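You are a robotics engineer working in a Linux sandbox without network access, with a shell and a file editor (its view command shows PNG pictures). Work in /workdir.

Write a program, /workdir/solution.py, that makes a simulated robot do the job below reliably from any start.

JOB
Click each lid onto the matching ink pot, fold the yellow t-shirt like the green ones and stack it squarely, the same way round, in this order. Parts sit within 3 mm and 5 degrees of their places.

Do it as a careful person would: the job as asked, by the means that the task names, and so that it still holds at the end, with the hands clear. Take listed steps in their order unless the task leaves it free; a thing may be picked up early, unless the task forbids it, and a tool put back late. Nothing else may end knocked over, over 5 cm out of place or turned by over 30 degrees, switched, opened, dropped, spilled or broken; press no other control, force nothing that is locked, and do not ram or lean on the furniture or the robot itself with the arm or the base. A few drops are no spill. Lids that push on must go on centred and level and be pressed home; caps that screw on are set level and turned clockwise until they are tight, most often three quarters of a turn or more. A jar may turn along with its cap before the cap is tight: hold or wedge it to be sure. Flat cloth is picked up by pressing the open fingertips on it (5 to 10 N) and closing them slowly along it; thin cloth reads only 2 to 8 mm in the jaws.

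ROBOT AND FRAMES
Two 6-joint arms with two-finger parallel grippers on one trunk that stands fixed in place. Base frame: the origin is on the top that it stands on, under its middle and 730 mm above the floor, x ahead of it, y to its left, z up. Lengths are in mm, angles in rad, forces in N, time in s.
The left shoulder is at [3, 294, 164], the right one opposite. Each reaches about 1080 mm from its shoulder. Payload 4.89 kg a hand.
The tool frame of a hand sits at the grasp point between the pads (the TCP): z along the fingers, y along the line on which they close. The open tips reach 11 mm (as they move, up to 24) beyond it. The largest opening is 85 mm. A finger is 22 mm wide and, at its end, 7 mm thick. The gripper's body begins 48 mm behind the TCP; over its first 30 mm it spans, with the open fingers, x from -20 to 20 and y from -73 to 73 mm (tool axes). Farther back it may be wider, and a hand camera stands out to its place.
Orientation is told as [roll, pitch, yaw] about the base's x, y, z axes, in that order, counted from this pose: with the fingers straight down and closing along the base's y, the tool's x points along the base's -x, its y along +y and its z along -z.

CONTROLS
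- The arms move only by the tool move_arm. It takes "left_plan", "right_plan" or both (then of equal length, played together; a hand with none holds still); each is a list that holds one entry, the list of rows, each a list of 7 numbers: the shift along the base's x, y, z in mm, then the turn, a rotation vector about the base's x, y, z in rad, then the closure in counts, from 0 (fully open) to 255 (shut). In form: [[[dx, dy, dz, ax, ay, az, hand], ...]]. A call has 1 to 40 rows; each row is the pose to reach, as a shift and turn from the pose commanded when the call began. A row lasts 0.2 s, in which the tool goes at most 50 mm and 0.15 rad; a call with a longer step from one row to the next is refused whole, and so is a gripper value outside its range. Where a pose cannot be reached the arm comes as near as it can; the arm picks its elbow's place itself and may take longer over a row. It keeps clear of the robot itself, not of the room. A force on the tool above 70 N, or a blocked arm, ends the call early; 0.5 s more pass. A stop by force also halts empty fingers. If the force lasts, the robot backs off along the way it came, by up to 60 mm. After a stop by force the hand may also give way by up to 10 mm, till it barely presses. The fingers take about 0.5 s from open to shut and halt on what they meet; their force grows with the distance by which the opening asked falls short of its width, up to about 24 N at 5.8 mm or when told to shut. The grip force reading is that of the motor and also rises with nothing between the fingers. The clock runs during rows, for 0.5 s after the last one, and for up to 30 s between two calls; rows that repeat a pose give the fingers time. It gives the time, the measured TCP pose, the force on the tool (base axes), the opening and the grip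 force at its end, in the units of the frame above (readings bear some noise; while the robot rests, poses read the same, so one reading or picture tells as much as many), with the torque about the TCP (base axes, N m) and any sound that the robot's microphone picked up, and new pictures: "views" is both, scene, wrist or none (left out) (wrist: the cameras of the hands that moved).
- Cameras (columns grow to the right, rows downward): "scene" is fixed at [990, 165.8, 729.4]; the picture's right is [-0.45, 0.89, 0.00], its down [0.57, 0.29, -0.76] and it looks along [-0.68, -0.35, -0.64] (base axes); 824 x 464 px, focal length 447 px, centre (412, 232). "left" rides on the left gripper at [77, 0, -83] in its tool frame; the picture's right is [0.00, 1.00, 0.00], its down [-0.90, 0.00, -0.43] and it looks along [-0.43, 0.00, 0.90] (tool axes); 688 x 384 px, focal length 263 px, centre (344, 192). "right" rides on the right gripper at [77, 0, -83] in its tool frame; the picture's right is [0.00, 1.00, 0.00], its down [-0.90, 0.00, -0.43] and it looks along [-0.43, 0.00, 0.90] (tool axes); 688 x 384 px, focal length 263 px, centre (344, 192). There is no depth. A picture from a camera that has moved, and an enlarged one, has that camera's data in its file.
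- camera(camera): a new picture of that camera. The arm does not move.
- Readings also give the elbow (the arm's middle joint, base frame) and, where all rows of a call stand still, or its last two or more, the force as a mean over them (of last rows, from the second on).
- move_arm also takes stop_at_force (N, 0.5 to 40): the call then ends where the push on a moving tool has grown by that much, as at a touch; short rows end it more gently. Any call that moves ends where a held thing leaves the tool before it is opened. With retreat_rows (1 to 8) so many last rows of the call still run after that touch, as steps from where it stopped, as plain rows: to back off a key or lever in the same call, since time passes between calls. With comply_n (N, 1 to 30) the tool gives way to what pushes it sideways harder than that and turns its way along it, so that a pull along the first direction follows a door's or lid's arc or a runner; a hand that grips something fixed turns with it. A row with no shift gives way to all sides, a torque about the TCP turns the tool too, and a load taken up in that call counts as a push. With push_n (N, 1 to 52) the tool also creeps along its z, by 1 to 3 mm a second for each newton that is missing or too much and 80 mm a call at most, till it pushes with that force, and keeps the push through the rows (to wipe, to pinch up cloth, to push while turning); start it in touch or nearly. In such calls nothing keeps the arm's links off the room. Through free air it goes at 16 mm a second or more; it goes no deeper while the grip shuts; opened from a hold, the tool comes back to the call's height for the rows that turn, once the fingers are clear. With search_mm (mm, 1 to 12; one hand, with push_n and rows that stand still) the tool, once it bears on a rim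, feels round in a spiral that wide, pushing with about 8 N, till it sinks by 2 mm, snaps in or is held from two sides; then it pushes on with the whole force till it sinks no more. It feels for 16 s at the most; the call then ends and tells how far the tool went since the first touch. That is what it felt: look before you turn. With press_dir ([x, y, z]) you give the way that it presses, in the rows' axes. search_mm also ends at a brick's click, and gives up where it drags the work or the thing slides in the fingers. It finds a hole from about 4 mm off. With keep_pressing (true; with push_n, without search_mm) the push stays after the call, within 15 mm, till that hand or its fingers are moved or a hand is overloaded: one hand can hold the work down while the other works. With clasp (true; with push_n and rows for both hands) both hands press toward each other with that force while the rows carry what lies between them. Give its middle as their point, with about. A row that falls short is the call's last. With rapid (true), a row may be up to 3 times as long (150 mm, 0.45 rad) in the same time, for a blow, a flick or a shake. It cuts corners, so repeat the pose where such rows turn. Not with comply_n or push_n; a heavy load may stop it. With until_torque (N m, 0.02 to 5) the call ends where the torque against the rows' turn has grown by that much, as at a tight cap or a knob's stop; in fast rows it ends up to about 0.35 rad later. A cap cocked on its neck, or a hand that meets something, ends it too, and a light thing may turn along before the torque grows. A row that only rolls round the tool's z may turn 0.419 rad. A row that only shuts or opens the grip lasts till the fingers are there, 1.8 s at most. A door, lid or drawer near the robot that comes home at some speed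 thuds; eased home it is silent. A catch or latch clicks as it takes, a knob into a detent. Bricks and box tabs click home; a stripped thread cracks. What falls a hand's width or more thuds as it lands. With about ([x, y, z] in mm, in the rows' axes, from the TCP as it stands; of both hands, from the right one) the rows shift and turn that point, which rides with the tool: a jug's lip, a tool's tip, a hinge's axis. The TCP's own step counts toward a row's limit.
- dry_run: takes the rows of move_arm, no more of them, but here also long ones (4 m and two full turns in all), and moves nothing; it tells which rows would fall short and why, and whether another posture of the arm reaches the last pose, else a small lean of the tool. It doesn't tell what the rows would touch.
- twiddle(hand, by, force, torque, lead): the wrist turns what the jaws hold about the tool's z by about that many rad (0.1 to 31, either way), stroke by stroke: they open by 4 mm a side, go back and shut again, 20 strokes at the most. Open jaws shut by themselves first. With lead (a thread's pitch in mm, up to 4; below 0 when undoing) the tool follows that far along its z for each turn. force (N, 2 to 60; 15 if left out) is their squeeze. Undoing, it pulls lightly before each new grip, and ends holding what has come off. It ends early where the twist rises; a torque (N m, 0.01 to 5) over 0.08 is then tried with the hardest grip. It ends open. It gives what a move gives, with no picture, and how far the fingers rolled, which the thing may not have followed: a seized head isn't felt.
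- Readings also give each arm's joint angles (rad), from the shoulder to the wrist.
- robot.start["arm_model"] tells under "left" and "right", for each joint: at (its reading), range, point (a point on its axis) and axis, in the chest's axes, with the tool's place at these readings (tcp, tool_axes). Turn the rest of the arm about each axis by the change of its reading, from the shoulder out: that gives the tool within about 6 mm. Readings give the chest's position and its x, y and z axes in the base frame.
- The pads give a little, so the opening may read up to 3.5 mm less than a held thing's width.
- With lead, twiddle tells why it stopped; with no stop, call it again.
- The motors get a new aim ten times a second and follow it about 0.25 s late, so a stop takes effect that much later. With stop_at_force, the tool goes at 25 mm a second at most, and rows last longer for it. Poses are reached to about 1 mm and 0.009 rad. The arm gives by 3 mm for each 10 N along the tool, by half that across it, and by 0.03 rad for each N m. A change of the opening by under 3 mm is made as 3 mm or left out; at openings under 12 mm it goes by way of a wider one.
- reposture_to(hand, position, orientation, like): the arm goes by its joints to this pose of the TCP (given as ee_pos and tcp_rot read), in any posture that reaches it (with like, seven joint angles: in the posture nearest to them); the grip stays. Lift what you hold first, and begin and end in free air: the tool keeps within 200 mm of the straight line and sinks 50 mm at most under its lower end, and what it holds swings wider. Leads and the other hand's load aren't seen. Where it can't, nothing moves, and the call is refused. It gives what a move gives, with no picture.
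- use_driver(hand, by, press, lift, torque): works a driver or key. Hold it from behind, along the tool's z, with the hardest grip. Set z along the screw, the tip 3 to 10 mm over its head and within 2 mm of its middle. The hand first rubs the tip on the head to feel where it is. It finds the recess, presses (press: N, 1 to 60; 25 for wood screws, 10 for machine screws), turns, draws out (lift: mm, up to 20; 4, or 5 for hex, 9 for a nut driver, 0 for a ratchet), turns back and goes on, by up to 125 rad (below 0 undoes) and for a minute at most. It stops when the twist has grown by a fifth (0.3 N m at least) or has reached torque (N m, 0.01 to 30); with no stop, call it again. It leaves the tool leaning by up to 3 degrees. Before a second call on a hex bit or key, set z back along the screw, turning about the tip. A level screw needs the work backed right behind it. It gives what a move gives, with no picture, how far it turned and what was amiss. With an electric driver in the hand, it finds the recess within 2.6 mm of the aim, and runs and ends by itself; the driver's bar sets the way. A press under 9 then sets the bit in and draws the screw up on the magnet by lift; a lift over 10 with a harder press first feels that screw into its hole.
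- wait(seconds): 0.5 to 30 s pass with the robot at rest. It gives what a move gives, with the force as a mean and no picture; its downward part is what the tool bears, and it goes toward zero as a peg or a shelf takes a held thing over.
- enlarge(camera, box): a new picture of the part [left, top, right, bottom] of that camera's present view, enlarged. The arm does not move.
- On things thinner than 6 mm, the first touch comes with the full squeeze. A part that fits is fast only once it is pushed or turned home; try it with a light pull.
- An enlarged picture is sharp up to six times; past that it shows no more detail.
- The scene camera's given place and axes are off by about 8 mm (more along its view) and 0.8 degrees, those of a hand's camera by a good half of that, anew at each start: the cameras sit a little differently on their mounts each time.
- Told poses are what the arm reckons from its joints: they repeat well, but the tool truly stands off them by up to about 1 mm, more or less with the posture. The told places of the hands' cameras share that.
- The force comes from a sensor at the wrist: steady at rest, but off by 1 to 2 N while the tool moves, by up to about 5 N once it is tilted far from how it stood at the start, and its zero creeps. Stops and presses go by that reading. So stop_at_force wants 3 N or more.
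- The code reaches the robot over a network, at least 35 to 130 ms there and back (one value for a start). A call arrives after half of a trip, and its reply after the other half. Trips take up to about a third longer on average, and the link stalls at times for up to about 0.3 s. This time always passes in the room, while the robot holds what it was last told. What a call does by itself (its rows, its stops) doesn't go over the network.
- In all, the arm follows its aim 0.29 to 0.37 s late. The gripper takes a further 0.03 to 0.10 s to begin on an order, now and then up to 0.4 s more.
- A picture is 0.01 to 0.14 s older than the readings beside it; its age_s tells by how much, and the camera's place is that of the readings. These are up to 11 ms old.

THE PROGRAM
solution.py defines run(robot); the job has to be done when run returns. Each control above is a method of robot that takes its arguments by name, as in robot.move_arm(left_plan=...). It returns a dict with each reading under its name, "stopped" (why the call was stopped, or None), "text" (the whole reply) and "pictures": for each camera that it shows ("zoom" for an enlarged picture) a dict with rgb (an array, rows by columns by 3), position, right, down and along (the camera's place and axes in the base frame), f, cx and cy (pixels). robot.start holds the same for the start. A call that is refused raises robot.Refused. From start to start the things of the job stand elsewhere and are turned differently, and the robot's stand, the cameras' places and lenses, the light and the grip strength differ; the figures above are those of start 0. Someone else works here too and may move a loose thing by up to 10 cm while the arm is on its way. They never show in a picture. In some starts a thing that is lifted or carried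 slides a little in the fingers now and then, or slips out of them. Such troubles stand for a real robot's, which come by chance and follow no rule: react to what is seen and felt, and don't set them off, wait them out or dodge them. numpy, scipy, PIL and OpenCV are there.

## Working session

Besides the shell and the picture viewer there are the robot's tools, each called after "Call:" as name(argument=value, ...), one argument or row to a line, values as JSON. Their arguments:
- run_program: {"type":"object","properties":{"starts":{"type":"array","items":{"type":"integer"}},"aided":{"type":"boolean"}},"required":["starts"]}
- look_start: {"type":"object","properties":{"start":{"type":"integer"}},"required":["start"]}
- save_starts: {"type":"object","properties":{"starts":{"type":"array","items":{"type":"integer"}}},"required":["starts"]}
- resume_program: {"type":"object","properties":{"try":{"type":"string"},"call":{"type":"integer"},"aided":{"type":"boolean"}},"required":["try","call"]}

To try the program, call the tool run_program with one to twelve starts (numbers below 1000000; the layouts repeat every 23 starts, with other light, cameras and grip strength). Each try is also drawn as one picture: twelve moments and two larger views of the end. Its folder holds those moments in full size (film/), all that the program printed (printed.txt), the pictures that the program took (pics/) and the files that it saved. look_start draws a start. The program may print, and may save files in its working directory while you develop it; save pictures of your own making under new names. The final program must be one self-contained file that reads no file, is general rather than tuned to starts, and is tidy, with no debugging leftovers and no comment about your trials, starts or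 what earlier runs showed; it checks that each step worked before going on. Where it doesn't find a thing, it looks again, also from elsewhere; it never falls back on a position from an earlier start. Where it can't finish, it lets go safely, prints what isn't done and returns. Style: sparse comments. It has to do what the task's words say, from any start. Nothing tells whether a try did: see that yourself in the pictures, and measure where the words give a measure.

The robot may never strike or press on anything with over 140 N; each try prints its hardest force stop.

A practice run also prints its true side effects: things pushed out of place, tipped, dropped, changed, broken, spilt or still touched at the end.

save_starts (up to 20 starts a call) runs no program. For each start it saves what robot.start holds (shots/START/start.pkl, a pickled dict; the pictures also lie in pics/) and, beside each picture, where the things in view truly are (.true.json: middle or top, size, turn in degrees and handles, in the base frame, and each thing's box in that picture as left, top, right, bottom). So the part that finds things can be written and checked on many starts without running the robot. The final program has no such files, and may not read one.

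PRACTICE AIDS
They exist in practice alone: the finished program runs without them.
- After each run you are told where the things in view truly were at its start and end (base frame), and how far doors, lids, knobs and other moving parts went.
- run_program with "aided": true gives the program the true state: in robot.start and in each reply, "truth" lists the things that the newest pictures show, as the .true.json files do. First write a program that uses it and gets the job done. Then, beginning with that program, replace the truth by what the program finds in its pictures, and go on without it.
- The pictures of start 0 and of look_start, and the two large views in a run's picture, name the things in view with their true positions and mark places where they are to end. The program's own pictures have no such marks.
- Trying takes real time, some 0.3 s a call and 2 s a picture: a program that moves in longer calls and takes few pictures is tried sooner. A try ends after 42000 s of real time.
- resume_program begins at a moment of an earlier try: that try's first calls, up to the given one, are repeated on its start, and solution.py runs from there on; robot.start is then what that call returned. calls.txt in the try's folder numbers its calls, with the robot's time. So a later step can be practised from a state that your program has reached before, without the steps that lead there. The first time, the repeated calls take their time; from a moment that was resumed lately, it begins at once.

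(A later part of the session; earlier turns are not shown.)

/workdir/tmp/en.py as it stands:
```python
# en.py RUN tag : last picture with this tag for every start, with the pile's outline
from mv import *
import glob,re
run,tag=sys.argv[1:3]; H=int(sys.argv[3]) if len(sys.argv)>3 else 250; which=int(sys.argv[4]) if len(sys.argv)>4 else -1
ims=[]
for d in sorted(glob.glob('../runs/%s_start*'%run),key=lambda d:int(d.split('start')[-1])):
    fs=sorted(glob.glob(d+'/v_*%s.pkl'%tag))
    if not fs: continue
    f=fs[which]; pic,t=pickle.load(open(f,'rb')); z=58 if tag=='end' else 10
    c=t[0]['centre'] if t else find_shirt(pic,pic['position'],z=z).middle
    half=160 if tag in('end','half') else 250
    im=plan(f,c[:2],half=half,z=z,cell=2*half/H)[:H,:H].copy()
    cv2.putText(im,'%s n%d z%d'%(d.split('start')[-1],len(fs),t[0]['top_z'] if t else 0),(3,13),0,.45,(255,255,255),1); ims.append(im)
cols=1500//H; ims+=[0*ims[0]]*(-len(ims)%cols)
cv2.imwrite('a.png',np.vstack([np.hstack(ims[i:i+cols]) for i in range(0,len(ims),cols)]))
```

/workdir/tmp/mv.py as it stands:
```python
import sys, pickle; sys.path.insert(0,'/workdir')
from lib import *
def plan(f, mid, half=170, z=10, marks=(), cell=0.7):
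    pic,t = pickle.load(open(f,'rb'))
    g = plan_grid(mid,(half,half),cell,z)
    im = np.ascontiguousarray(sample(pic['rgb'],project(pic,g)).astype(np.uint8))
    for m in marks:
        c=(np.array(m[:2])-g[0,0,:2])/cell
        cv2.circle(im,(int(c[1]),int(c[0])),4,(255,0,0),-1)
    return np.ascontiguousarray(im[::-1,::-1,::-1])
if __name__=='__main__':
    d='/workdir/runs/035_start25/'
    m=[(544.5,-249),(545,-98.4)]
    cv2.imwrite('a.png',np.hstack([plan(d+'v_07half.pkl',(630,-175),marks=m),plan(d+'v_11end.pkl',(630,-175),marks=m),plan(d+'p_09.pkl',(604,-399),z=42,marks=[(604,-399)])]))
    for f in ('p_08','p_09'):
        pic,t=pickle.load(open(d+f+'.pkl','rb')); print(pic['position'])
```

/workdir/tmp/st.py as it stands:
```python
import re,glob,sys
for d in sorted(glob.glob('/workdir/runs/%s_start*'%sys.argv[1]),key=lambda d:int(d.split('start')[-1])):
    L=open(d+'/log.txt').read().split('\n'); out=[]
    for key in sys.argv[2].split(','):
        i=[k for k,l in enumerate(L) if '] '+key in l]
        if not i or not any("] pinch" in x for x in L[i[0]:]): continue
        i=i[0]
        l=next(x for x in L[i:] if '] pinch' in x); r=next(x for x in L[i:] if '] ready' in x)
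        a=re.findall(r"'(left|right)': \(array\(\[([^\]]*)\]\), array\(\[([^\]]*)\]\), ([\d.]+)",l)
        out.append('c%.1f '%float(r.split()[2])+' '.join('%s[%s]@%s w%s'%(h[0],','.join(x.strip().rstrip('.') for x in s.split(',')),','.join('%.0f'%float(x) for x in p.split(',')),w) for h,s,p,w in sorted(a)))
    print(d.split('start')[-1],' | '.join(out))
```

View /workdir/tmp/a.png

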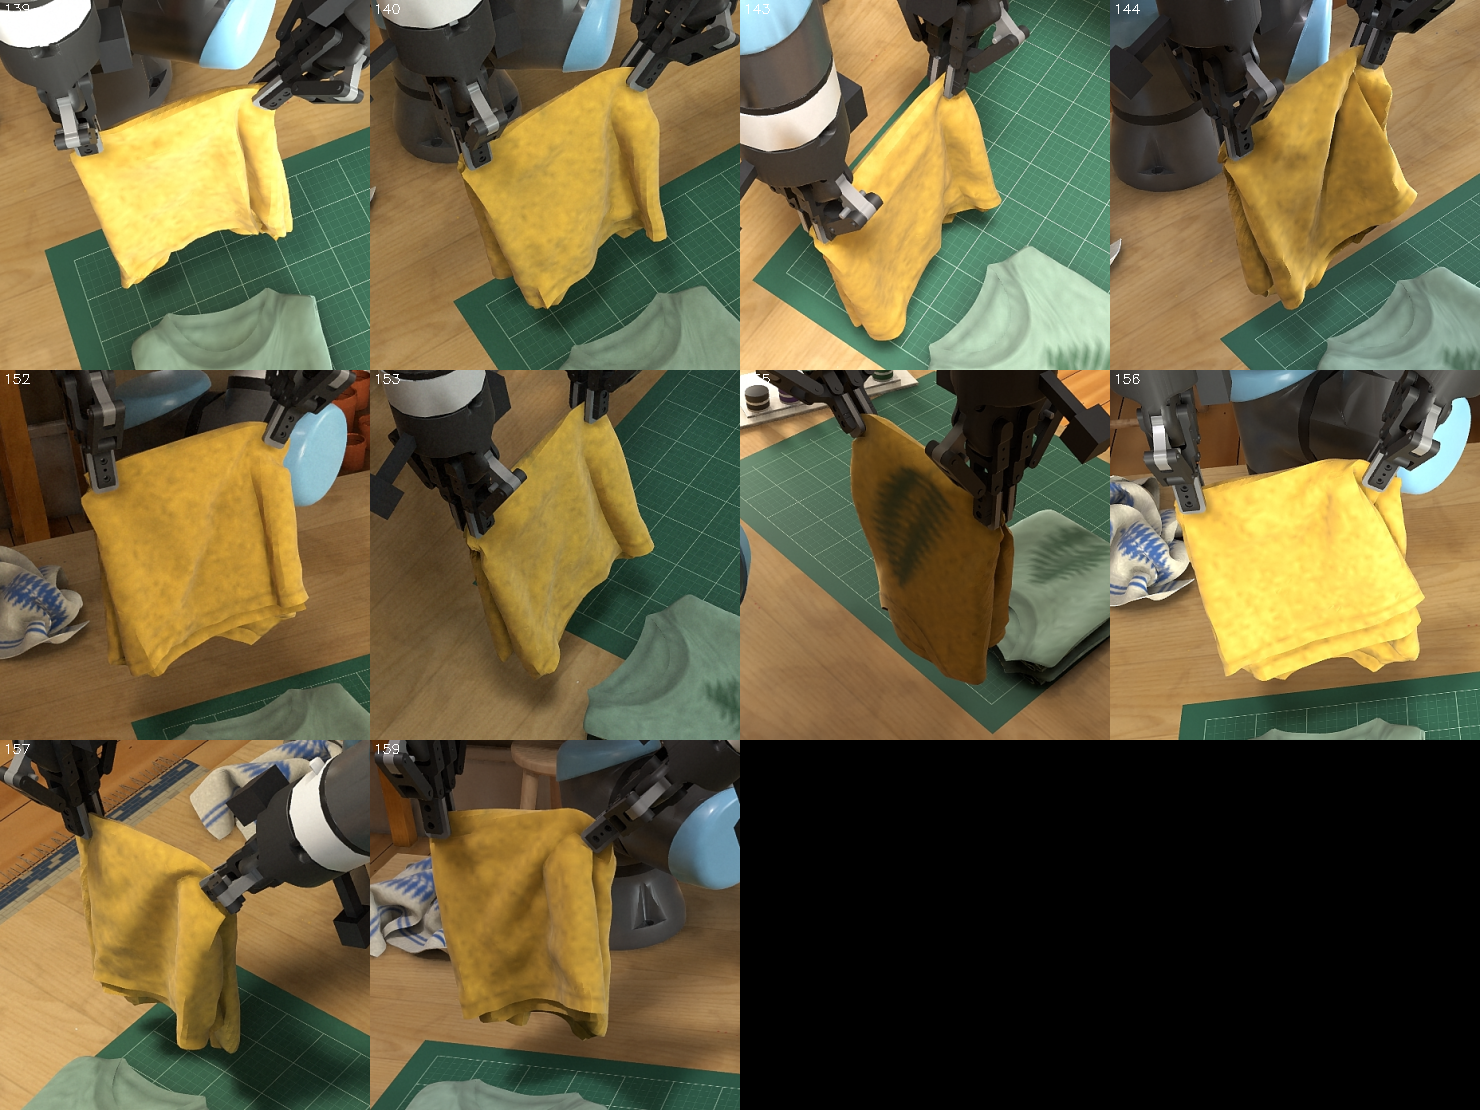

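```bash
cd /workdir/tmp && sed -i "s/z=58 if tag=='end' else 10/z=58 if tag in('end','home') else 10/; s/tag in('end','half')/tag in('end','half','home')/" en.py && python en.py 044 home 300 -1; python st.py 044 moves
```

```text
139 c3.9 l[0,0.6,0.8,0.5]@482,-109,8 w8.3 r[1,0,0,1]@458,-258,7 w7.2
140 c3.9 l[0,0.6,0.8,0.5]@521,-126,7 w6.7 r[1,0,0,1]@528,-278,7 w6.4
143 c1.2 l[0,0.3,0.3,1]@399,-25,6 w7.5 r[1,0,0,0.5]@510,-144,8 w7.5
144 c2.8 l[0,0.3,0.6,0.5]@610,-96,6 w6.7 r[1,0,0,1]@602,-254,7 w7.7
148 
152 c2.9 l[0,0.3,0.6,0.5]@568,-141,7 w7.6 r[1,0,0,1]@574,-297,7 w7.2
153 c1.4 l[0,0.3,0.3,1]@349,4,7 w7.3 r[1,0,0,0.5]@476,-81,8 w8.1
155 c4.1 l[0,0.6,0.8,0.5]@550,-136,7 w5.9 r[1,0,0,1]@555,-299,7 w6.8
156 c2.6 l[0,0.6,0.6,0.5]@608,-102,4 w6.0 r[1,0,0,1]@614,-259,7 w6.5
157 c3.7 l[0,0.6,0.8,1]@447,-142,8 w7.2 r[1,0,0,1]@447,-294,6 w8.4
159 c3.9 l[0,0.6,0.8,0.5]@597,-121,6 w7.3 r[1,0,0,1]@623,-263,7 w7.3
160 
```

View /workdir/tmp/a.png

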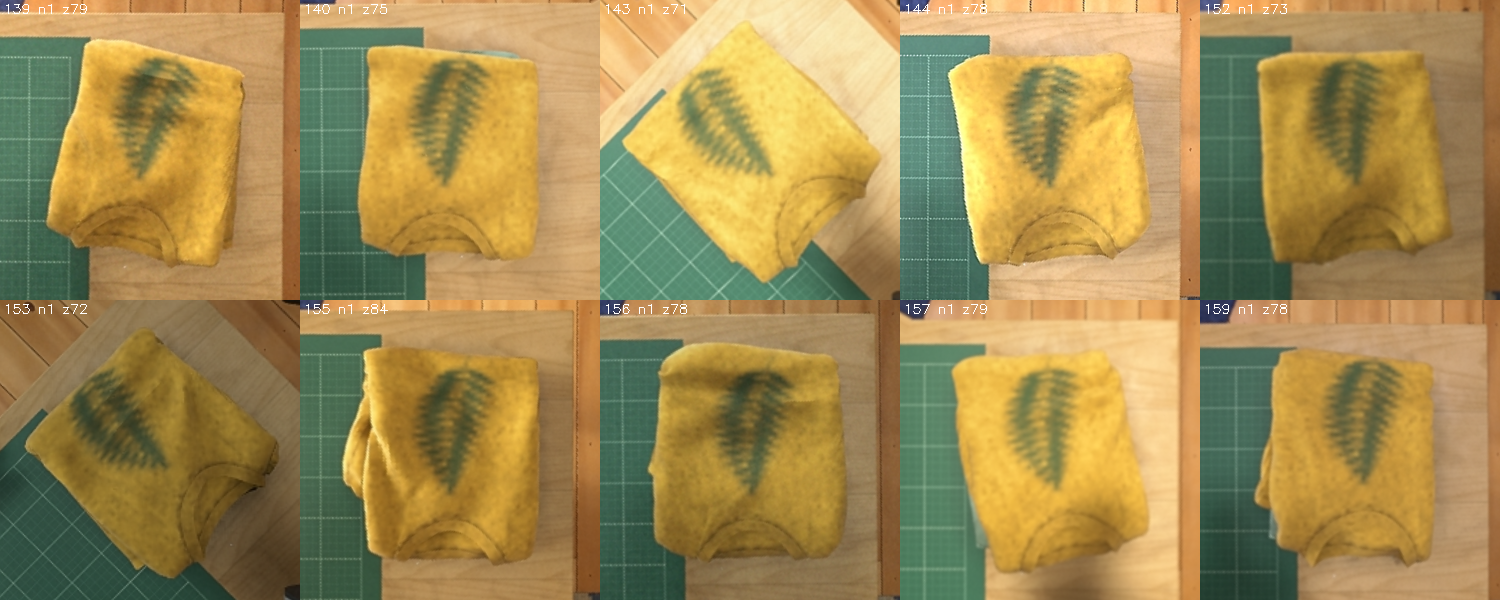

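```bash
cd /workdir && cat build.sh && wc -l src/*.py && cat src/a_geo.py src/h_run.py src/x12.py src/xdev.py
```

```text
#!/bin/bash
cd /workdir
cat src/a_geo.py src/b_ink.py src/c_lids.py src/d_see.py src/e_hands.py $(ls src/f_*.py src/g_*.py src/h_*.py 2>/dev/null) > lib.py
cat lib.py src/dev.py "$@" > solution.py
echo "def say(*a): print(*a)" >> lib.py
python -m pyflakes solution.py 2>/dev/null
python -c "import ast;ast.parse(open('/workdir/solution.py').read())"
   469 src/a_geo.py
   194 src/b_ink.py
    30 src/body.py
   362 src/c_lids.py
   105 src/core.py
   301 src/d_see.py
    55 src/dev.py
    17 src/e1.py
    14 src/e2.py
    20 src/e3.py
    23 src/e4.py
    13 src/e5.py
    68 src/e6.py
    21 src/e7.py
   222 src/e_hands.py
   142 src/f_shirt.py
   546 src/g_job.py
    37 src/h_run.py
    53 src/kin.py
    33 src/l1.py
    35 src/l2.py
    25 src/l3.py
     3 src/l4.py
    52 src/l5.py
    25 src/l6.py
    17 src/vis.py
    54 src/x1.py
    14 src/x10.py
     4 src/x11.py
     2 src/x12.py
    68 src/x2.py
    96 src/x3.py
    36 src/x4.py
    44 src/x5.py
    16 src/x6.py
    46 src/x7.py
    73 src/x8.py
    21 src/x9.py
    43 src/xdev.py
  3399 total
import re
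from functools import partial

import cv2
import numpy as np
from scipy import ndimage
from scipy.optimize import least_squares, linear_sum_assignment
from scipy.spatial.transform import Rotation
from scipy.stats import theilslopes

HANDS = ("left", "right")
OTHER = {"left": "right", "right": "left"}
Z = np.array([0.0, 0.0, 1.0])
DOWN = np.diag([-1.0, 1.0, -1.0])
CAM_AT = np.array([77.0, 0.0, -83.0])
CAM_TILT = 0.4435


class Unfinished(Exception):
    pass


# ---------------------------------------------------------------- geometry

def norm(v):
    return np.linalg.norm(v, axis=-1)


def dot(a, b):
    return (a * b).sum(-1)


def unit(v):
    v = np.asarray(v, float)
    return v / np.maximum(norm(v), 1e-9)[..., None]


def wrap(a, period=2 * np.pi):
    return (a + period / 2) % period - period / 2


def at(p, z):
    return np.array([p[0], p[1], z], float)


def heading(v):
    return float(np.arctan2(v[1], v[0]))


def level(angle):
    return np.array([np.cos(angle), np.sin(angle), 0.0])


def turn(v):
    return Rotation.from_rotvec(v).as_matrix()


def rotvec(m):
    return Rotation.from_matrix(m).as_rotvec()


def tool(yaw=0.0, pitch=0.0, roll=0.0):
    return Rotation.from_euler("xyz", [roll, pitch, yaw]).as_matrix() @ DOWN


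def lean(r, toward, angle):
    """The tool tipped so that its fingers point more toward a level direction."""
    return turn(unit(np.cross(at(toward, 0), Z)) * angle) @ r


def tip_to(normal):
    """The smallest rotation that takes the vertical to a direction."""
    x, y, z = normal
    return np.array([[1 - x * x / (1 + z), -x * y / (1 + z), x], [-x * y / (1 + z), 1 - y * y / (1 + z), y], [-x, -y, z]])


def counts(width):
    return float(np.clip(255 * (1 - width / 85.0), 0, 255))


def project(pic, points):
    d = np.asarray(points, float) - pic["position"]
    u = np.stack([d @ pic["right"], d @ pic["down"]], -1) / np.maximum(d @ pic["along"], 1e-3)[..., None]
    return pic["f"] * u * (1 + pic["bend"] * np.minimum(dot(u, u), 3))[..., None] + [pic["cx"], pic["cy"]]


def on_plane(pic, pixels, z):
    u = seen = (np.asarray(pixels, float) - [pic["cx"], pic["cy"]]) / pic["f"]
    for _ in range(3):
        u = seen / (1 + pic["bend"] * np.minimum(dot(u, u), 3))[..., None]
    d = pic["along"] + u[..., :1] * pic["right"] + u[..., 1:] * pic["down"]
    return pic["position"] + d * (z - pic["position"][2]) / np.minimum(d[..., 2:], -1e-6)


def corrected(pic, error):
    """A picture's camera data, put right for how the camera sits on its mount and for its lens."""
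    axes = np.stack([pic["right"], pic["down"], pic["along"]], 1)
    right, down, along = (axes @ turn(error[3:6])).T
    return {**pic, "position": pic["position"] + axes @ error[:3], "right": right, "down": down, "along": along,
            "f": pic["f"] * (1 + error[6]), "bend": pic.get("bend", 0.0) + error[7]}


# ---------------------------------------------------------------- the arms' shape

UPPER, FORE, OFFSET, WRIST, FLANGE = 425.0, 392.2, 134.0, 100.0, 242.0
BASES = {"left": np.array([60.0, 420.0, 164.0]), "right": np.array([60.0, -420.0, 164.0])}
SIDE = {"left": -1.0, "right": 1.0}
LIMITS = np.array([[-2.92, -1.6, 0.2, -1.1, 0.3, -2.98], [2.92, 1.9, 2.8, 4.7, 2.85, 2.98]])
# base, shoulder, upper arm, elbow, forearm, three wrist links, knuckles, camera, fingers
RADII = np.array([66.0, 62, 52, 58, 42, 44, 42, 46, 34, 24, 18])
MAST = (np.array([[0, 0, 0], [0, 0, 0], [-60, 0, 75]], float), np.array([[0, 0, 1200], [0, 0, 45], [35, 0, 75]], float),
        np.array([18.0, 42, 32]))
PARKING = (-2.8, -2.1, -1.4, -0.7, 0.0, 0.7)
MAST_ROOM = np.array([15.0, 15, 30, 18, 18, 15, 15, 15, 15, 15])[:, None]


def joints(hand, p, r):
    """Joint angles for tool poses; NaN where a pose is out of reach."""
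    side, z = SIDE[hand], r[..., 2]
    w = p - FLANGE * z - BASES[hand]
    with np.errstate(invalid="ignore"):
        base = wrap(np.arctan2(w[..., 1], w[..., 0]) - side * np.arcsin(OFFSET / norm(w[..., :2])))
        out = np.stack([np.cos(base), np.sin(base), 0 * base], -1)
        across = np.cross(Z, out)
        link = unit(np.cross(z, across))
        u, v = dot(w - WRIST * link, out), w[..., 2] - WRIST * link[..., 2]
        elbow = np.arccos((u * u + v * v - UPPER ** 2 - FORE ** 2) / (2 * UPPER * FORE))
        shoulder = np.arctan2(u, v) - np.arctan2(FORE * np.sin(elbow), UPPER + FORE * np.cos(elbow))
        bend = 1.8 + wrap(shoulder + elbow - np.arctan2(dot(link, out), link[..., 2]) + np.pi / 2 - 1.8)
        swing = np.arccos(np.clip(side * dot(z, across), -1, 1))
    roll = np.arctan2(dot(link, r[..., 1]), -dot(link, r[..., 0]))
    return np.stack([side * base, shoulder, elbow, bend, swing, side * roll], -1)


def limbs(hand, q):
    """For rows of joint angles: the TCP, the tool axes and the arm as capsules (ends, ends, radii)."""
    side = SIDE[hand]
    base, shoulder, elbow, bend, swing, roll = np.atleast_2d(q).T[..., None]
    out = np.concatenate([np.cos(base), side * np.sin(base), 0 * base], -1)
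    n = side * np.cross(Z, out)

    def aim(angle):
        return np.sin(angle) * out + np.cos(angle) * Z

    foot = BASES[hand] + 0 * out
    knee = foot + UPPER * aim(shoulder)
    wrist = knee + FORE * aim(shoulder + elbow)
    link = aim(shoulder + elbow - bend + np.pi / 2)
    z = np.cos(swing) * n + np.sin(swing) * side * np.cross(n, link)
    x = -np.cos(roll) * link - side * np.sin(roll) * np.cross(z, link)
    y = np.cross(z, x)
    centre = wrist + OFFSET * n + WRIST * link
    p = centre + FLANGE * z
    ends = [(foot - 150 * Z, foot + 15 * Z), (foot + 40 * n, foot + 160 * n), (foot + 138 * n, knee + 138 * n),
            (knee + 20 * n, knee + 150 * n), (knee + 7 * n, wrist + 7 * n), (wrist - 10 * n, wrist + 130 * n),
            (wrist + OFFSET * n - 15 * link, centre), (centre - 20 * z, p - 110 * z),
            (p - 35 * y - 70 * z, p + 35 * y - 70 * z), (p - 50 * x - 100 * z, p + 80 * x - 100 * z),
            (p - 50 * z, p + 5 * z)]
    first, second = (np.stack(e, 1) for e in zip(*ends))
    return p, np.stack([x, y, z], -1), (first, second, RADII)


def part(capsules, which):
    return capsules[0][..., which, :], capsules[1][..., which, :], capsules[2][which]


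def gaps(first, second):
    """Distances between the surfaces of every capsule of one set and every capsule of another."""
    a, b = (e[..., :, None, :] for e in first[:2])
    c, d = (e[..., None, :, :] for e in second[:2])
    u, v, w = b - a, d - c, a - c
    uu, vv, uv, uw, vw = dot(u, u), dot(v, v), dot(u, v), dot(u, w), dot(v, w)
    s = np.clip((uv * vw - vv * uw) / (uu * vv - uv ** 2 + 1e-6), 0, 1)
    t = np.clip((uv * s + vw) / vv, 0, 1)
    s = np.clip((uv * t - uw) / uu, 0, 1)
    return norm(w + s[..., None] * u - t[..., None] * v) - first[2][:, None] - second[2]


def lowest(body):
    return np.minimum(body[0], body[1])[:, 3:, 2] - RADII[3:]


def room(hand, q, other=None, floor=None):
    """Spare clearance of each row of joint angles, in mm; below zero the posture is not to be used."""
    q = np.atleast_2d(q)
    body = limbs(hand, q)[2]
    fixed = part(limbs(OTHER[hand], np.zeros(6))[2], [0])
    spare = [300 * np.minimum(q - LIMITS[0], LIMITS[1] - q),
             gaps(part(body, slice(7, None)), part(body, slice(0, 3))) - 50,
             gaps(part(body, [8, 9]), part(body, [4])) - [[42], [15]],
             gaps(part(body, [4, 5, 6]), part(body, [0, 1])) - 42,
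             gaps(part(body, slice(1, None)), MAST) - MAST_ROOM,
             gaps(part(body, slice(1, None)), fixed if other is None else limbs(OTHER[hand], other)[2]) - 24]
    spare.append(lowest(body)[:, :-1] - 8 if floor is None else lowest(body) - floor)
    spare.append(UPPER * np.sin(q[:, 1]) + FORE * np.sin(q[:, 1] + q[:, 2])
                 + WRIST * np.cos(q[:, 1] + q[:, 2] - q[:, 3]) - 60)
    return np.nan_to_num(np.min([s.reshape(len(q), -1).min(1) for s in spare], 0), nan=-999.0)


def parked(angle):
    return np.array([angle, -0.35, 1.2, 0.85, np.pi / 2, 0.0])


def between(first, second, step=45.0, spin=0.14):
    """Poses along the straight way from one pose to another, without the first."""
    (p0, r0), (p1, r1) = first, second
    w = rotvec(r1 @ r0.T)
    n = int(np.ceil(max(norm(p1 - p0) / step, norm(w) / spin, 1)))
    f = np.arange(1, n + 1)[:, None] / n
    return p0 + f * (p1 - p0), turn(f * w) @ r0


def free_way(hand, start, goal, other):
    """Poses that lead from start to goal clear of the robot and above the things on the table, or None."""
    q0, q1 = joints(hand, *start), joints(hand, *goal)
    ends = np.array([q0, q1])
    if np.isnan(q1).any():
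        return None
    if np.isnan(q0).any():
        return between(start, goal)
    floor = min(lowest(limbs(hand, ends)[2]).min() - 25, 130)
    need = min(room(hand, ends, other).min() - 3, 8)

    def clear(q):
        return np.abs(np.diff(q, axis=0)).max() < 0.2 and room(hand, q, other, floor).min() >= need

    def line(a, b):
        return np.linspace(a, b, int(np.abs(b - a).max() / 0.025) + 2)

    ways = [np.vstack([q0, joints(hand, *between(start, goal, 10.0, 0.03))]), line(q0, q1)]
    q = next((w for w in ways if clear(w)), None)
    rng = np.random.default_rng(0)
    for spread in np.linspace(0.1, 0.9, 12):
        if q is not None:
            break
        middle = (q0 + q1) / 2
        via = middle + (parked(0) - middle) * rng.random((150, 1)) * [0, 1, 1, 1, 1, 0] + rng.normal(0, spread, (150, 6))
        via = via[room(hand, via, other, floor) > need]
        via = via[np.argsort(norm(via - q0) + norm(via - q1))][:30]
        leave = [v for v in via if clear(line(q0, v))][:8]
        enter = [v for v in via if clear(line(v, q1))][:8]
        pairs = sorted(((a, b) for a in leave for b in enter),
                       key=lambda ab: norm(ab[0] - q0) + norm(ab[1] - ab[0]) + norm(q1 - ab[1]))
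        q = next((np.vstack([line(q0, a), line(a, b), line(b, q1)]) for a, b in pairs if clear(line(a, b))), None)
    if q is None:
        return None
    p, r, _ = limbs(hand, q)
    rows = [0]
    for i in range(2, len(q)):
        if norm(p[i] - p[rows[-1]]) > 47 or norm(rotvec(r[i] @ r[rows[-1]].T)) > 0.142:
            rows.append(i - 1)
    rows = rows[1:] + [len(q) - 1]
    return p[rows], r[rows]


# ---------------------------------------------------------------- moving and looking

class Arms:
    def __init__(self, robot):
        self.robot, self.last = robot, robot.start
        self.grip = {h: counts(self.width(h)) for h in HANDS}
        self.aim = {h: self.pose(h) for h in HANDS}
        self.mount = {camera: np.zeros(8) for camera in (*HANDS, "scene")}
        self.short, self.refused, self.sounds = False, [], []

    def pos(self, hand):
        return np.array(self.last[hand + "_ee_pos"], float)

    def rot(self, hand):
        return tool(*self.last[hand + "_tcp_rot"][::-1])

    def pose(self, hand):
        return self.pos(hand), self.rot(hand)

    def angles(self, hand):
        return np.delete(self.last[hand + "_joint angles"], 2)

    def width(self, hand):
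        return self.last[hand + "_grip_width"]

    def force(self, hand):
        return np.array(self.last[hand + "_force"], float)

    def heard(self, sound):
        return any(sound in line for line in self.sounds)

    def rows(self, hand, path):
        p0, r0 = self.aim[hand]
        return [[[*map(float, p - p0), *map(float, rotvec(r @ r0.T)), float(g)] for p, r, g in path]]

    def possible(self, paths):
        """Whether the arms can follow some rows from where they stand; a posture that they can't take is noted."""
        text = self.robot.dry_run(**{hand + "_plan": self.rows(hand, path) for hand, path in paths.items()})["text"]
        short = re.findall(r"(left|right) hand would fall short: row (\d+)", text)
        short and say('dry', text[:330])  # dev
        self.refused += [(hand, np.nan_to_num(joints(hand, *paths[hand][int(row) - 1][:2]))) for hand, row in short]
        return not short

    def follow(self, paths, **options):
        """Plays one (position, axes, grip) a row for each hand named; true if all rows were played."""
        n = max(len(path) for path in paths.values())
        for first in range(0, n, 40):
            plans = {}
            for hand, path in paths.items():
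                path = (list(path) + [path[-1]] * (n - len(path)))[first:first + 40]
                plans[hand + "_plan"] = self.rows(hand, path)
                *self.aim[hand], self.grip[hand] = path[-1]
            self.last = self.robot.move_arm(**plans, **options)
            self.short = "out of reach" in self.last["text"]
            self.sounds += [line for line in self.last["text"].splitlines() if line.startswith("heard")]
            ended = self.short or bool(self.last["stopped"])
            for hand in paths:
                if f"{hand} hand out of reach" in self.last["text"]:
                    self.refused.append((hand, np.nan_to_num(joints(hand, *self.aim[hand]))))
                p, r = self.pose(hand)
                force = self.force(hand)
                if ended or "push_n" in options or norm(p - self.aim[hand][0]) > 4 + 0.5 * norm(force):
                    self.aim[hand] = (p - 0.2 * force - 0.15 * (force @ r[:, 2]) * r[:, 2], r)
            if ended:
                return False
        return True

    def route(self, goals, step=45.0, spin=0.14):
        """Rows for straight moves in step; goals maps a hand to a list of (position, axes, grip), None keeping one."""
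        paths = {h: [] for h in goals}
        now = {h: (*self.aim[h], self.grip[h]) for h in goals}
        for k in range(max(len(way) for way in goals.values())):
            legs = {}
            for h, way in goals.items():
                goal = (*way[min(k, len(way) - 1)], None, None)
                legs[h] = [now[h][i] if goal[i] is None else goal[i] for i in range(3)]
            n = max(len(between(now[h][:2], legs[h][:2], step, spin)[0]) for h in goals)
            for h, (p, r, g) in legs.items():
                p0, r0, _ = now[h]
                w = rotvec(r @ r0.T)
                paths[h] += [(p0 + (p - p0) * i / n, turn(w * i / n) @ r0, g) for i in range(1, n + 1)]
                now[h] = (p, r, g)
        return paths

    def go(self, hand, *way, step=45.0, **options):
        return self.follow(self.route({hand: way}, step), **options)

    def travel(self, hand, p, r, grip=None):
        """Goes through free air, parking the other arm where it is in the way."""
        other = OTHER[hand]
        for _ in range(3):
            way = None
            if room(hand, joints(hand, p, r), self.angles(other))[0] > -8:
                way = free_way(hand, self.aim[hand], (p, r), self.angles(other))
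            if way is None:
                self.make_way(hand, joints(hand, p, r)[None])
                way = free_way(hand, self.aim[hand], (p, r), self.angles(other))
            if way is None:
                return False
            if self.follow({hand: [(*pose, self.grip[hand] if grip is None else grip) for pose in zip(*way)]}):
                return True
            if not self.short:
                return False
            self.go(hand, (self.pos(hand) + 50 * Z,))
        return False

    def travel_both(self, goals):
        """Brings the hands to their (position, axes, grip), at once where their ways stay apart."""
        if len(goals) == 2:
            ways = {h: free_way(h, self.aim[h], goal[:2], None) for h, goal in goals.items()}
            if all(way is not None for way in ways.values()):
                n = max(len(way[0]) for way in ways.values())
                q = {h: joints(h, *way)[np.minimum(np.arange(n), len(way[0]) - 1)] for h, way in ways.items()}
                apart = gaps(limbs("left", q["left"])[2], limbs("right", q["right"])[2]).min((1, 2))
                if apart.min() > min(60, apart[0] - 5, apart[-1] - 5) and self.follow(
                        {h: [(*pose, self.grip[h] if goals[h][2] is None else goals[h][2]) for pose in zip(*way)]
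                         for h, way in ways.items()}):
                    return True
        order = sorted(goals, key=lambda h: -room(h, joints(h, *goals[h][:2]), self.angles(OTHER[h]))[0])
        for hand in order * 2:
            if norm(self.aim[hand][0] - goals[hand][0]) > 3 or norm(rotvec(self.aim[hand][1] @ goals[hand][1].T)) > 0.03 or goals[hand][2] not in (None, self.grip[hand]):
                if not self.travel(hand, *goals[hand]):
                    return False
        return True

    def make_way(self, hand, q):
        """Parks the other arm where it leaves most room for these postures."""
        other = OTHER[hand]
        now = self.angles(other)

        def merit(angle):
            return min(room(hand, q, parked(angle)).min(), 40) - 3 * abs(angle - now[0])

        for angle in sorted(PARKING, key=merit, reverse=True)[:3]:
            p, r, _ = limbs(other, parked(angle))
            way = free_way(other, self.aim[other], (p[0], r[0]), self.angles(hand))
            if way is not None:
                return self.follow({other: [(*pose, self.grip[other]) for pose in zip(*way)]})
        return False

    def rate(self, hand, p, r, targets=None):
        """Costs of choices, each a row of poses, with the other arm where it stands or parked.

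        With targets, the hand's camera has to see the first of them from the first pose, and should see the rest."""
        q = joints(hand, p, np.broadcast_to(r, p.shape + (3,)))
        costs = np.full((1 + len(PARKING), len(q)), np.inf)
        fit = room(hand, q.reshape(-1, 6)).reshape(len(q), -1).min(1) > -6
        if not fit.any():
            return costs[0], costs[0]
        q = q[fit]
        if targets is not None:
            tcp, axes, body = limbs(hand, q[:, 0])
            ends = np.atleast_2d(targets) + 40 * Z
            sight = (*np.broadcast_arrays((tcp + axes @ CAM_AT)[:, None], ends), np.full(len(ends), 25.0))
            own = np.minimum(gaps(sight, part(body, slice(0, 6))).min(2), gaps(sight, MAST).min(2))
        for k, other in enumerate([self.angles(OTHER[hand])] + [parked(a) for a in PARKING]):
            spare = room(hand, q.reshape(-1, 6), other).reshape(len(q), -1).min(1)
            cost = 0.4 * (k > 0)
            if targets is not None:
                clear = np.minimum(own, gaps(sight, limbs(OTHER[hand], other)[2]).min(2))
                spare = np.minimum(spare, clear[:, 0])
                cost = cost + 12 * np.clip(-clear / 25, 0, 1).mean(1)
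            costs[k, fit] = np.where(spare > -6, (np.maximum(20 - spare, 0) / 12) ** 2, np.inf) + cost
        costs[:, fit] += 0.06 * np.abs(q[:, 0] - self.angles(hand)).sum(1)
        for angles in (angles for which, angles in self.refused if which == hand):
            costs[:, fit] += 5 * np.exp(-(norm(q - angles).min(1) / 0.25) ** 2)
        return costs.min(0), costs.argmin(0)

    def enter(self, hand, p, r, parking, grip=None):
        """Goes to a pose that rate() has approved, the other arm parked as it asked."""
        goals = {hand: (p, r, grip)}
        if parking:
            spot, axes, _ = limbs(OTHER[hand], parked(PARKING[parking - 1]))
            goals = {OTHER[hand]: (spot[0], axes[0], None), **goals}
        return self.travel_both(goals)

    def view(self, target, distance, hands=HANDS, slant=0.0, side=0.0, spin=None, radius=0.0):
        """Aims a hand's camera at a target, if it can from straight above or at a slant; gives the hand or None.

        With a radius, so much around the target is kept clear of the arms and of the opened fingers."""
        tips = [tip_to(Z * np.cos(slant) + level(side) * np.sin(slant))]
        tips += [tip_to(Z * np.cos(a) + level(b) * np.sin(a)) for a in (0.25, 0.5, 0.75) for b in np.arange(8) * np.pi / 4]
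        yaws = np.arange(12) * np.pi / 6
        r = np.array([tip @ tool(yaw, CAM_TILT - 0.15 * (radius > 0)) for tip in tips for yaw in yaws])
        back = np.repeat([tip[:, 2] for tip in tips], len(yaws), 0)
        p = target + distance * back - r @ CAM_AT
        wish = 4 * norm(back - back[0]) + (0 if spin is None else 0.7 * np.tile(np.abs(wrap(yaws - spin)), len(tips)))
        targets = [target] + [target + radius * level(a) for a in yaws if radius]
        choices = []
        for rank, hand in enumerate(hands):
            cost, parking = self.rate(hand, p[:, None], r[:, None], targets)
            cost = cost + wish + 0.5 * rank
            choices += [(cost[i], hand, i, parking[i]) for i in np.argsort(cost)[:3] if np.isfinite(cost[i])]
        for _, hand, i, parking in sorted(choices):
            if self.enter(hand, p[i], r[i], parking, 0.0 if radius else None):
                return hand
        return None

    def picture(self, camera, box=None):
        if box is None:
            pic = self.robot.camera(camera=camera)["pictures"][camera]
        else:
            pic = self.robot.enlarge(camera=camera, box=[int(v) for v in box])["pictures"]["zoom"]
        return corrected(pic, self.mount[camera])

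    def close_up(self, hand, target, half):
        """An enlarged picture of what lies within some mm of a point."""
        p, r = self.pose(hand)
        lens = {"position": p + r @ CAM_AT, "right": r[:, 1], "along": r @ [-np.sin(CAM_TILT), 0, np.cos(CAM_TILT)],
                "down": r @ [-np.cos(CAM_TILT), 0, -np.sin(CAM_TILT)], "f": 263.0, "cx": 344.0, "cy": 192.0}
        lens = corrected(lens, self.mount[hand])
        size = np.clip(263 * half / max((target - lens["position"]) @ lens["along"], 50), 32, 192) * np.array([688 / 384, 1])
        middle = np.clip(project(lens, target), size, [688, 384] - size)
        return self.picture(hand, np.round([*(middle - size), *(middle + size)]))


# ---------------------------------------------------------------- the job

def stand_clear(arms):
    """Sets down what a hand still holds, and takes both hands up."""
    for hand in HANDS:
        if arms.grip[hand] > 250 and arms.width(hand) > 1:
            arms.go(hand, (at(arms.pos(hand), 30),), step=5, stop_at_force=4)
            arms.go(hand, (None, None, counts(50)))
    for hand in HANDS:
        if arms.pos(hand)[2] < 170:
            arms.go(hand, (at(arms.pos(hand), 190),), step=30)


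def run(robot):
    arms, undone = Arms(robot), []
    arms.robot = Spy(robot)  # dev

    def attempt(step, *args):
        try:
            step(*args)
        except (Unfinished, robot.Refused, ArithmeticError, LookupError, ValueError, cv2.error) as trouble:
            devtrouble()  # dev
            undone.append(str(trouble))
            stand_clear(arms)

    pots = Pots(arms)
    attempt(pots.survey)
    for colour in pots.order:
        if LIDS:  # dev
            attempt(pots.close, colour)  # dev
    shirt = Shirt(arms, list(pots.pots.values()))
    attempt(shirt.put_away)
    stand_clear(arms)
    devend(shirt)  # dev
    print("Not done: " + "; ".join(undone) if undone else "Done.")

TRIES, ROUNDS = 9, 2
N = [0]
def devlook(self, tag, pic, shirt):
    N[0] += 1
    t = truth(self.arms.robot.last_camera, 'yellow')
    keep('v_%02d%s' % (N[0], tag), pic, t)
    self.last_truth = t and t[0]
    say('look', N[0], tag, 't=%.0f' % self.arms.last['time_s'], shirt and shirt.cut, t and {k: v for k, v in t[0].items() if k in ('own_corners', 'lies_open', 'neck', 'top_z')})
def devpeek(self, tag, spot, half=260):
    N[0] += 1
    peek(self.arms, '%02d%s' % (N[0], tag), spot, half)
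def devpile(self, fit, lie, pic):
    t = truth(self.arms.robot.last_camera, 'folded green')
    N[0] += 1
    keep('p_%02d' % N[0], pic, t)
    say('pile', round(fit, 2), lie.neck[:2], round(np.degrees(wrap(lie.angle)), 1), [(x['centre'][:2], x['yaw'] - 90) for x in t])
def devtruth(self, tag):
    r = self.arms.robot.camera(camera='scene')
    g, y = truth(r, 'folded green'), truth(r, 'yellow')
    if g and y:
        t = max(g, key=lambda x: x['centre'][2]); l = Lie(t['centre'], np.radians(t['yaw'] - 90))
        say('truth', tag, 'corners', np.array(l.local(np.array(y[0]['corners']))).T.round().tolist(), 'neck', np.array(l.local(np.array(y[0]['neck']))), 'top', y[0]['top_z'], [(x['centre'][:2], x['yaw'] - 90) for x in g])
CHEAT = False
def devpair(self, pair, attempt):
    t = getattr(self, 'last_truth', None)
    if t:
        oc = np.array(t['own_corners'])
        say('pair', [['hem0', 'hem1', 'cuff2', 'cuff3'][norm((oc - p[0])[:, :2]).argmin()] + ':%.0f' % norm((oc - p[0])[:, :2]).min() for p in pair], 'apart', round(norm(pair[0][0] - pair[1][0])))
    return pair
class Spy:
    def __init__(s, robot): s.r = robot; s.last_camera = {}
    def __getattr__(s, k): return getattr(s.r, k)
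    def camera(s, **k):
        s.last_camera = s.r.camera(**k); return s.last_camera

LIDS = True
def devtrouble():
    import traceback
    say(traceback.format_exc()[-600:])
def devend(S):
    if S.table and S.table.pile:
        devtruth(S, 'home')
        devpeek(S, 'end', S.table.pile.lie.neck + 50 * Z, 170)
    say('end t=%.0f' % S.arms.last['time_s'])
```

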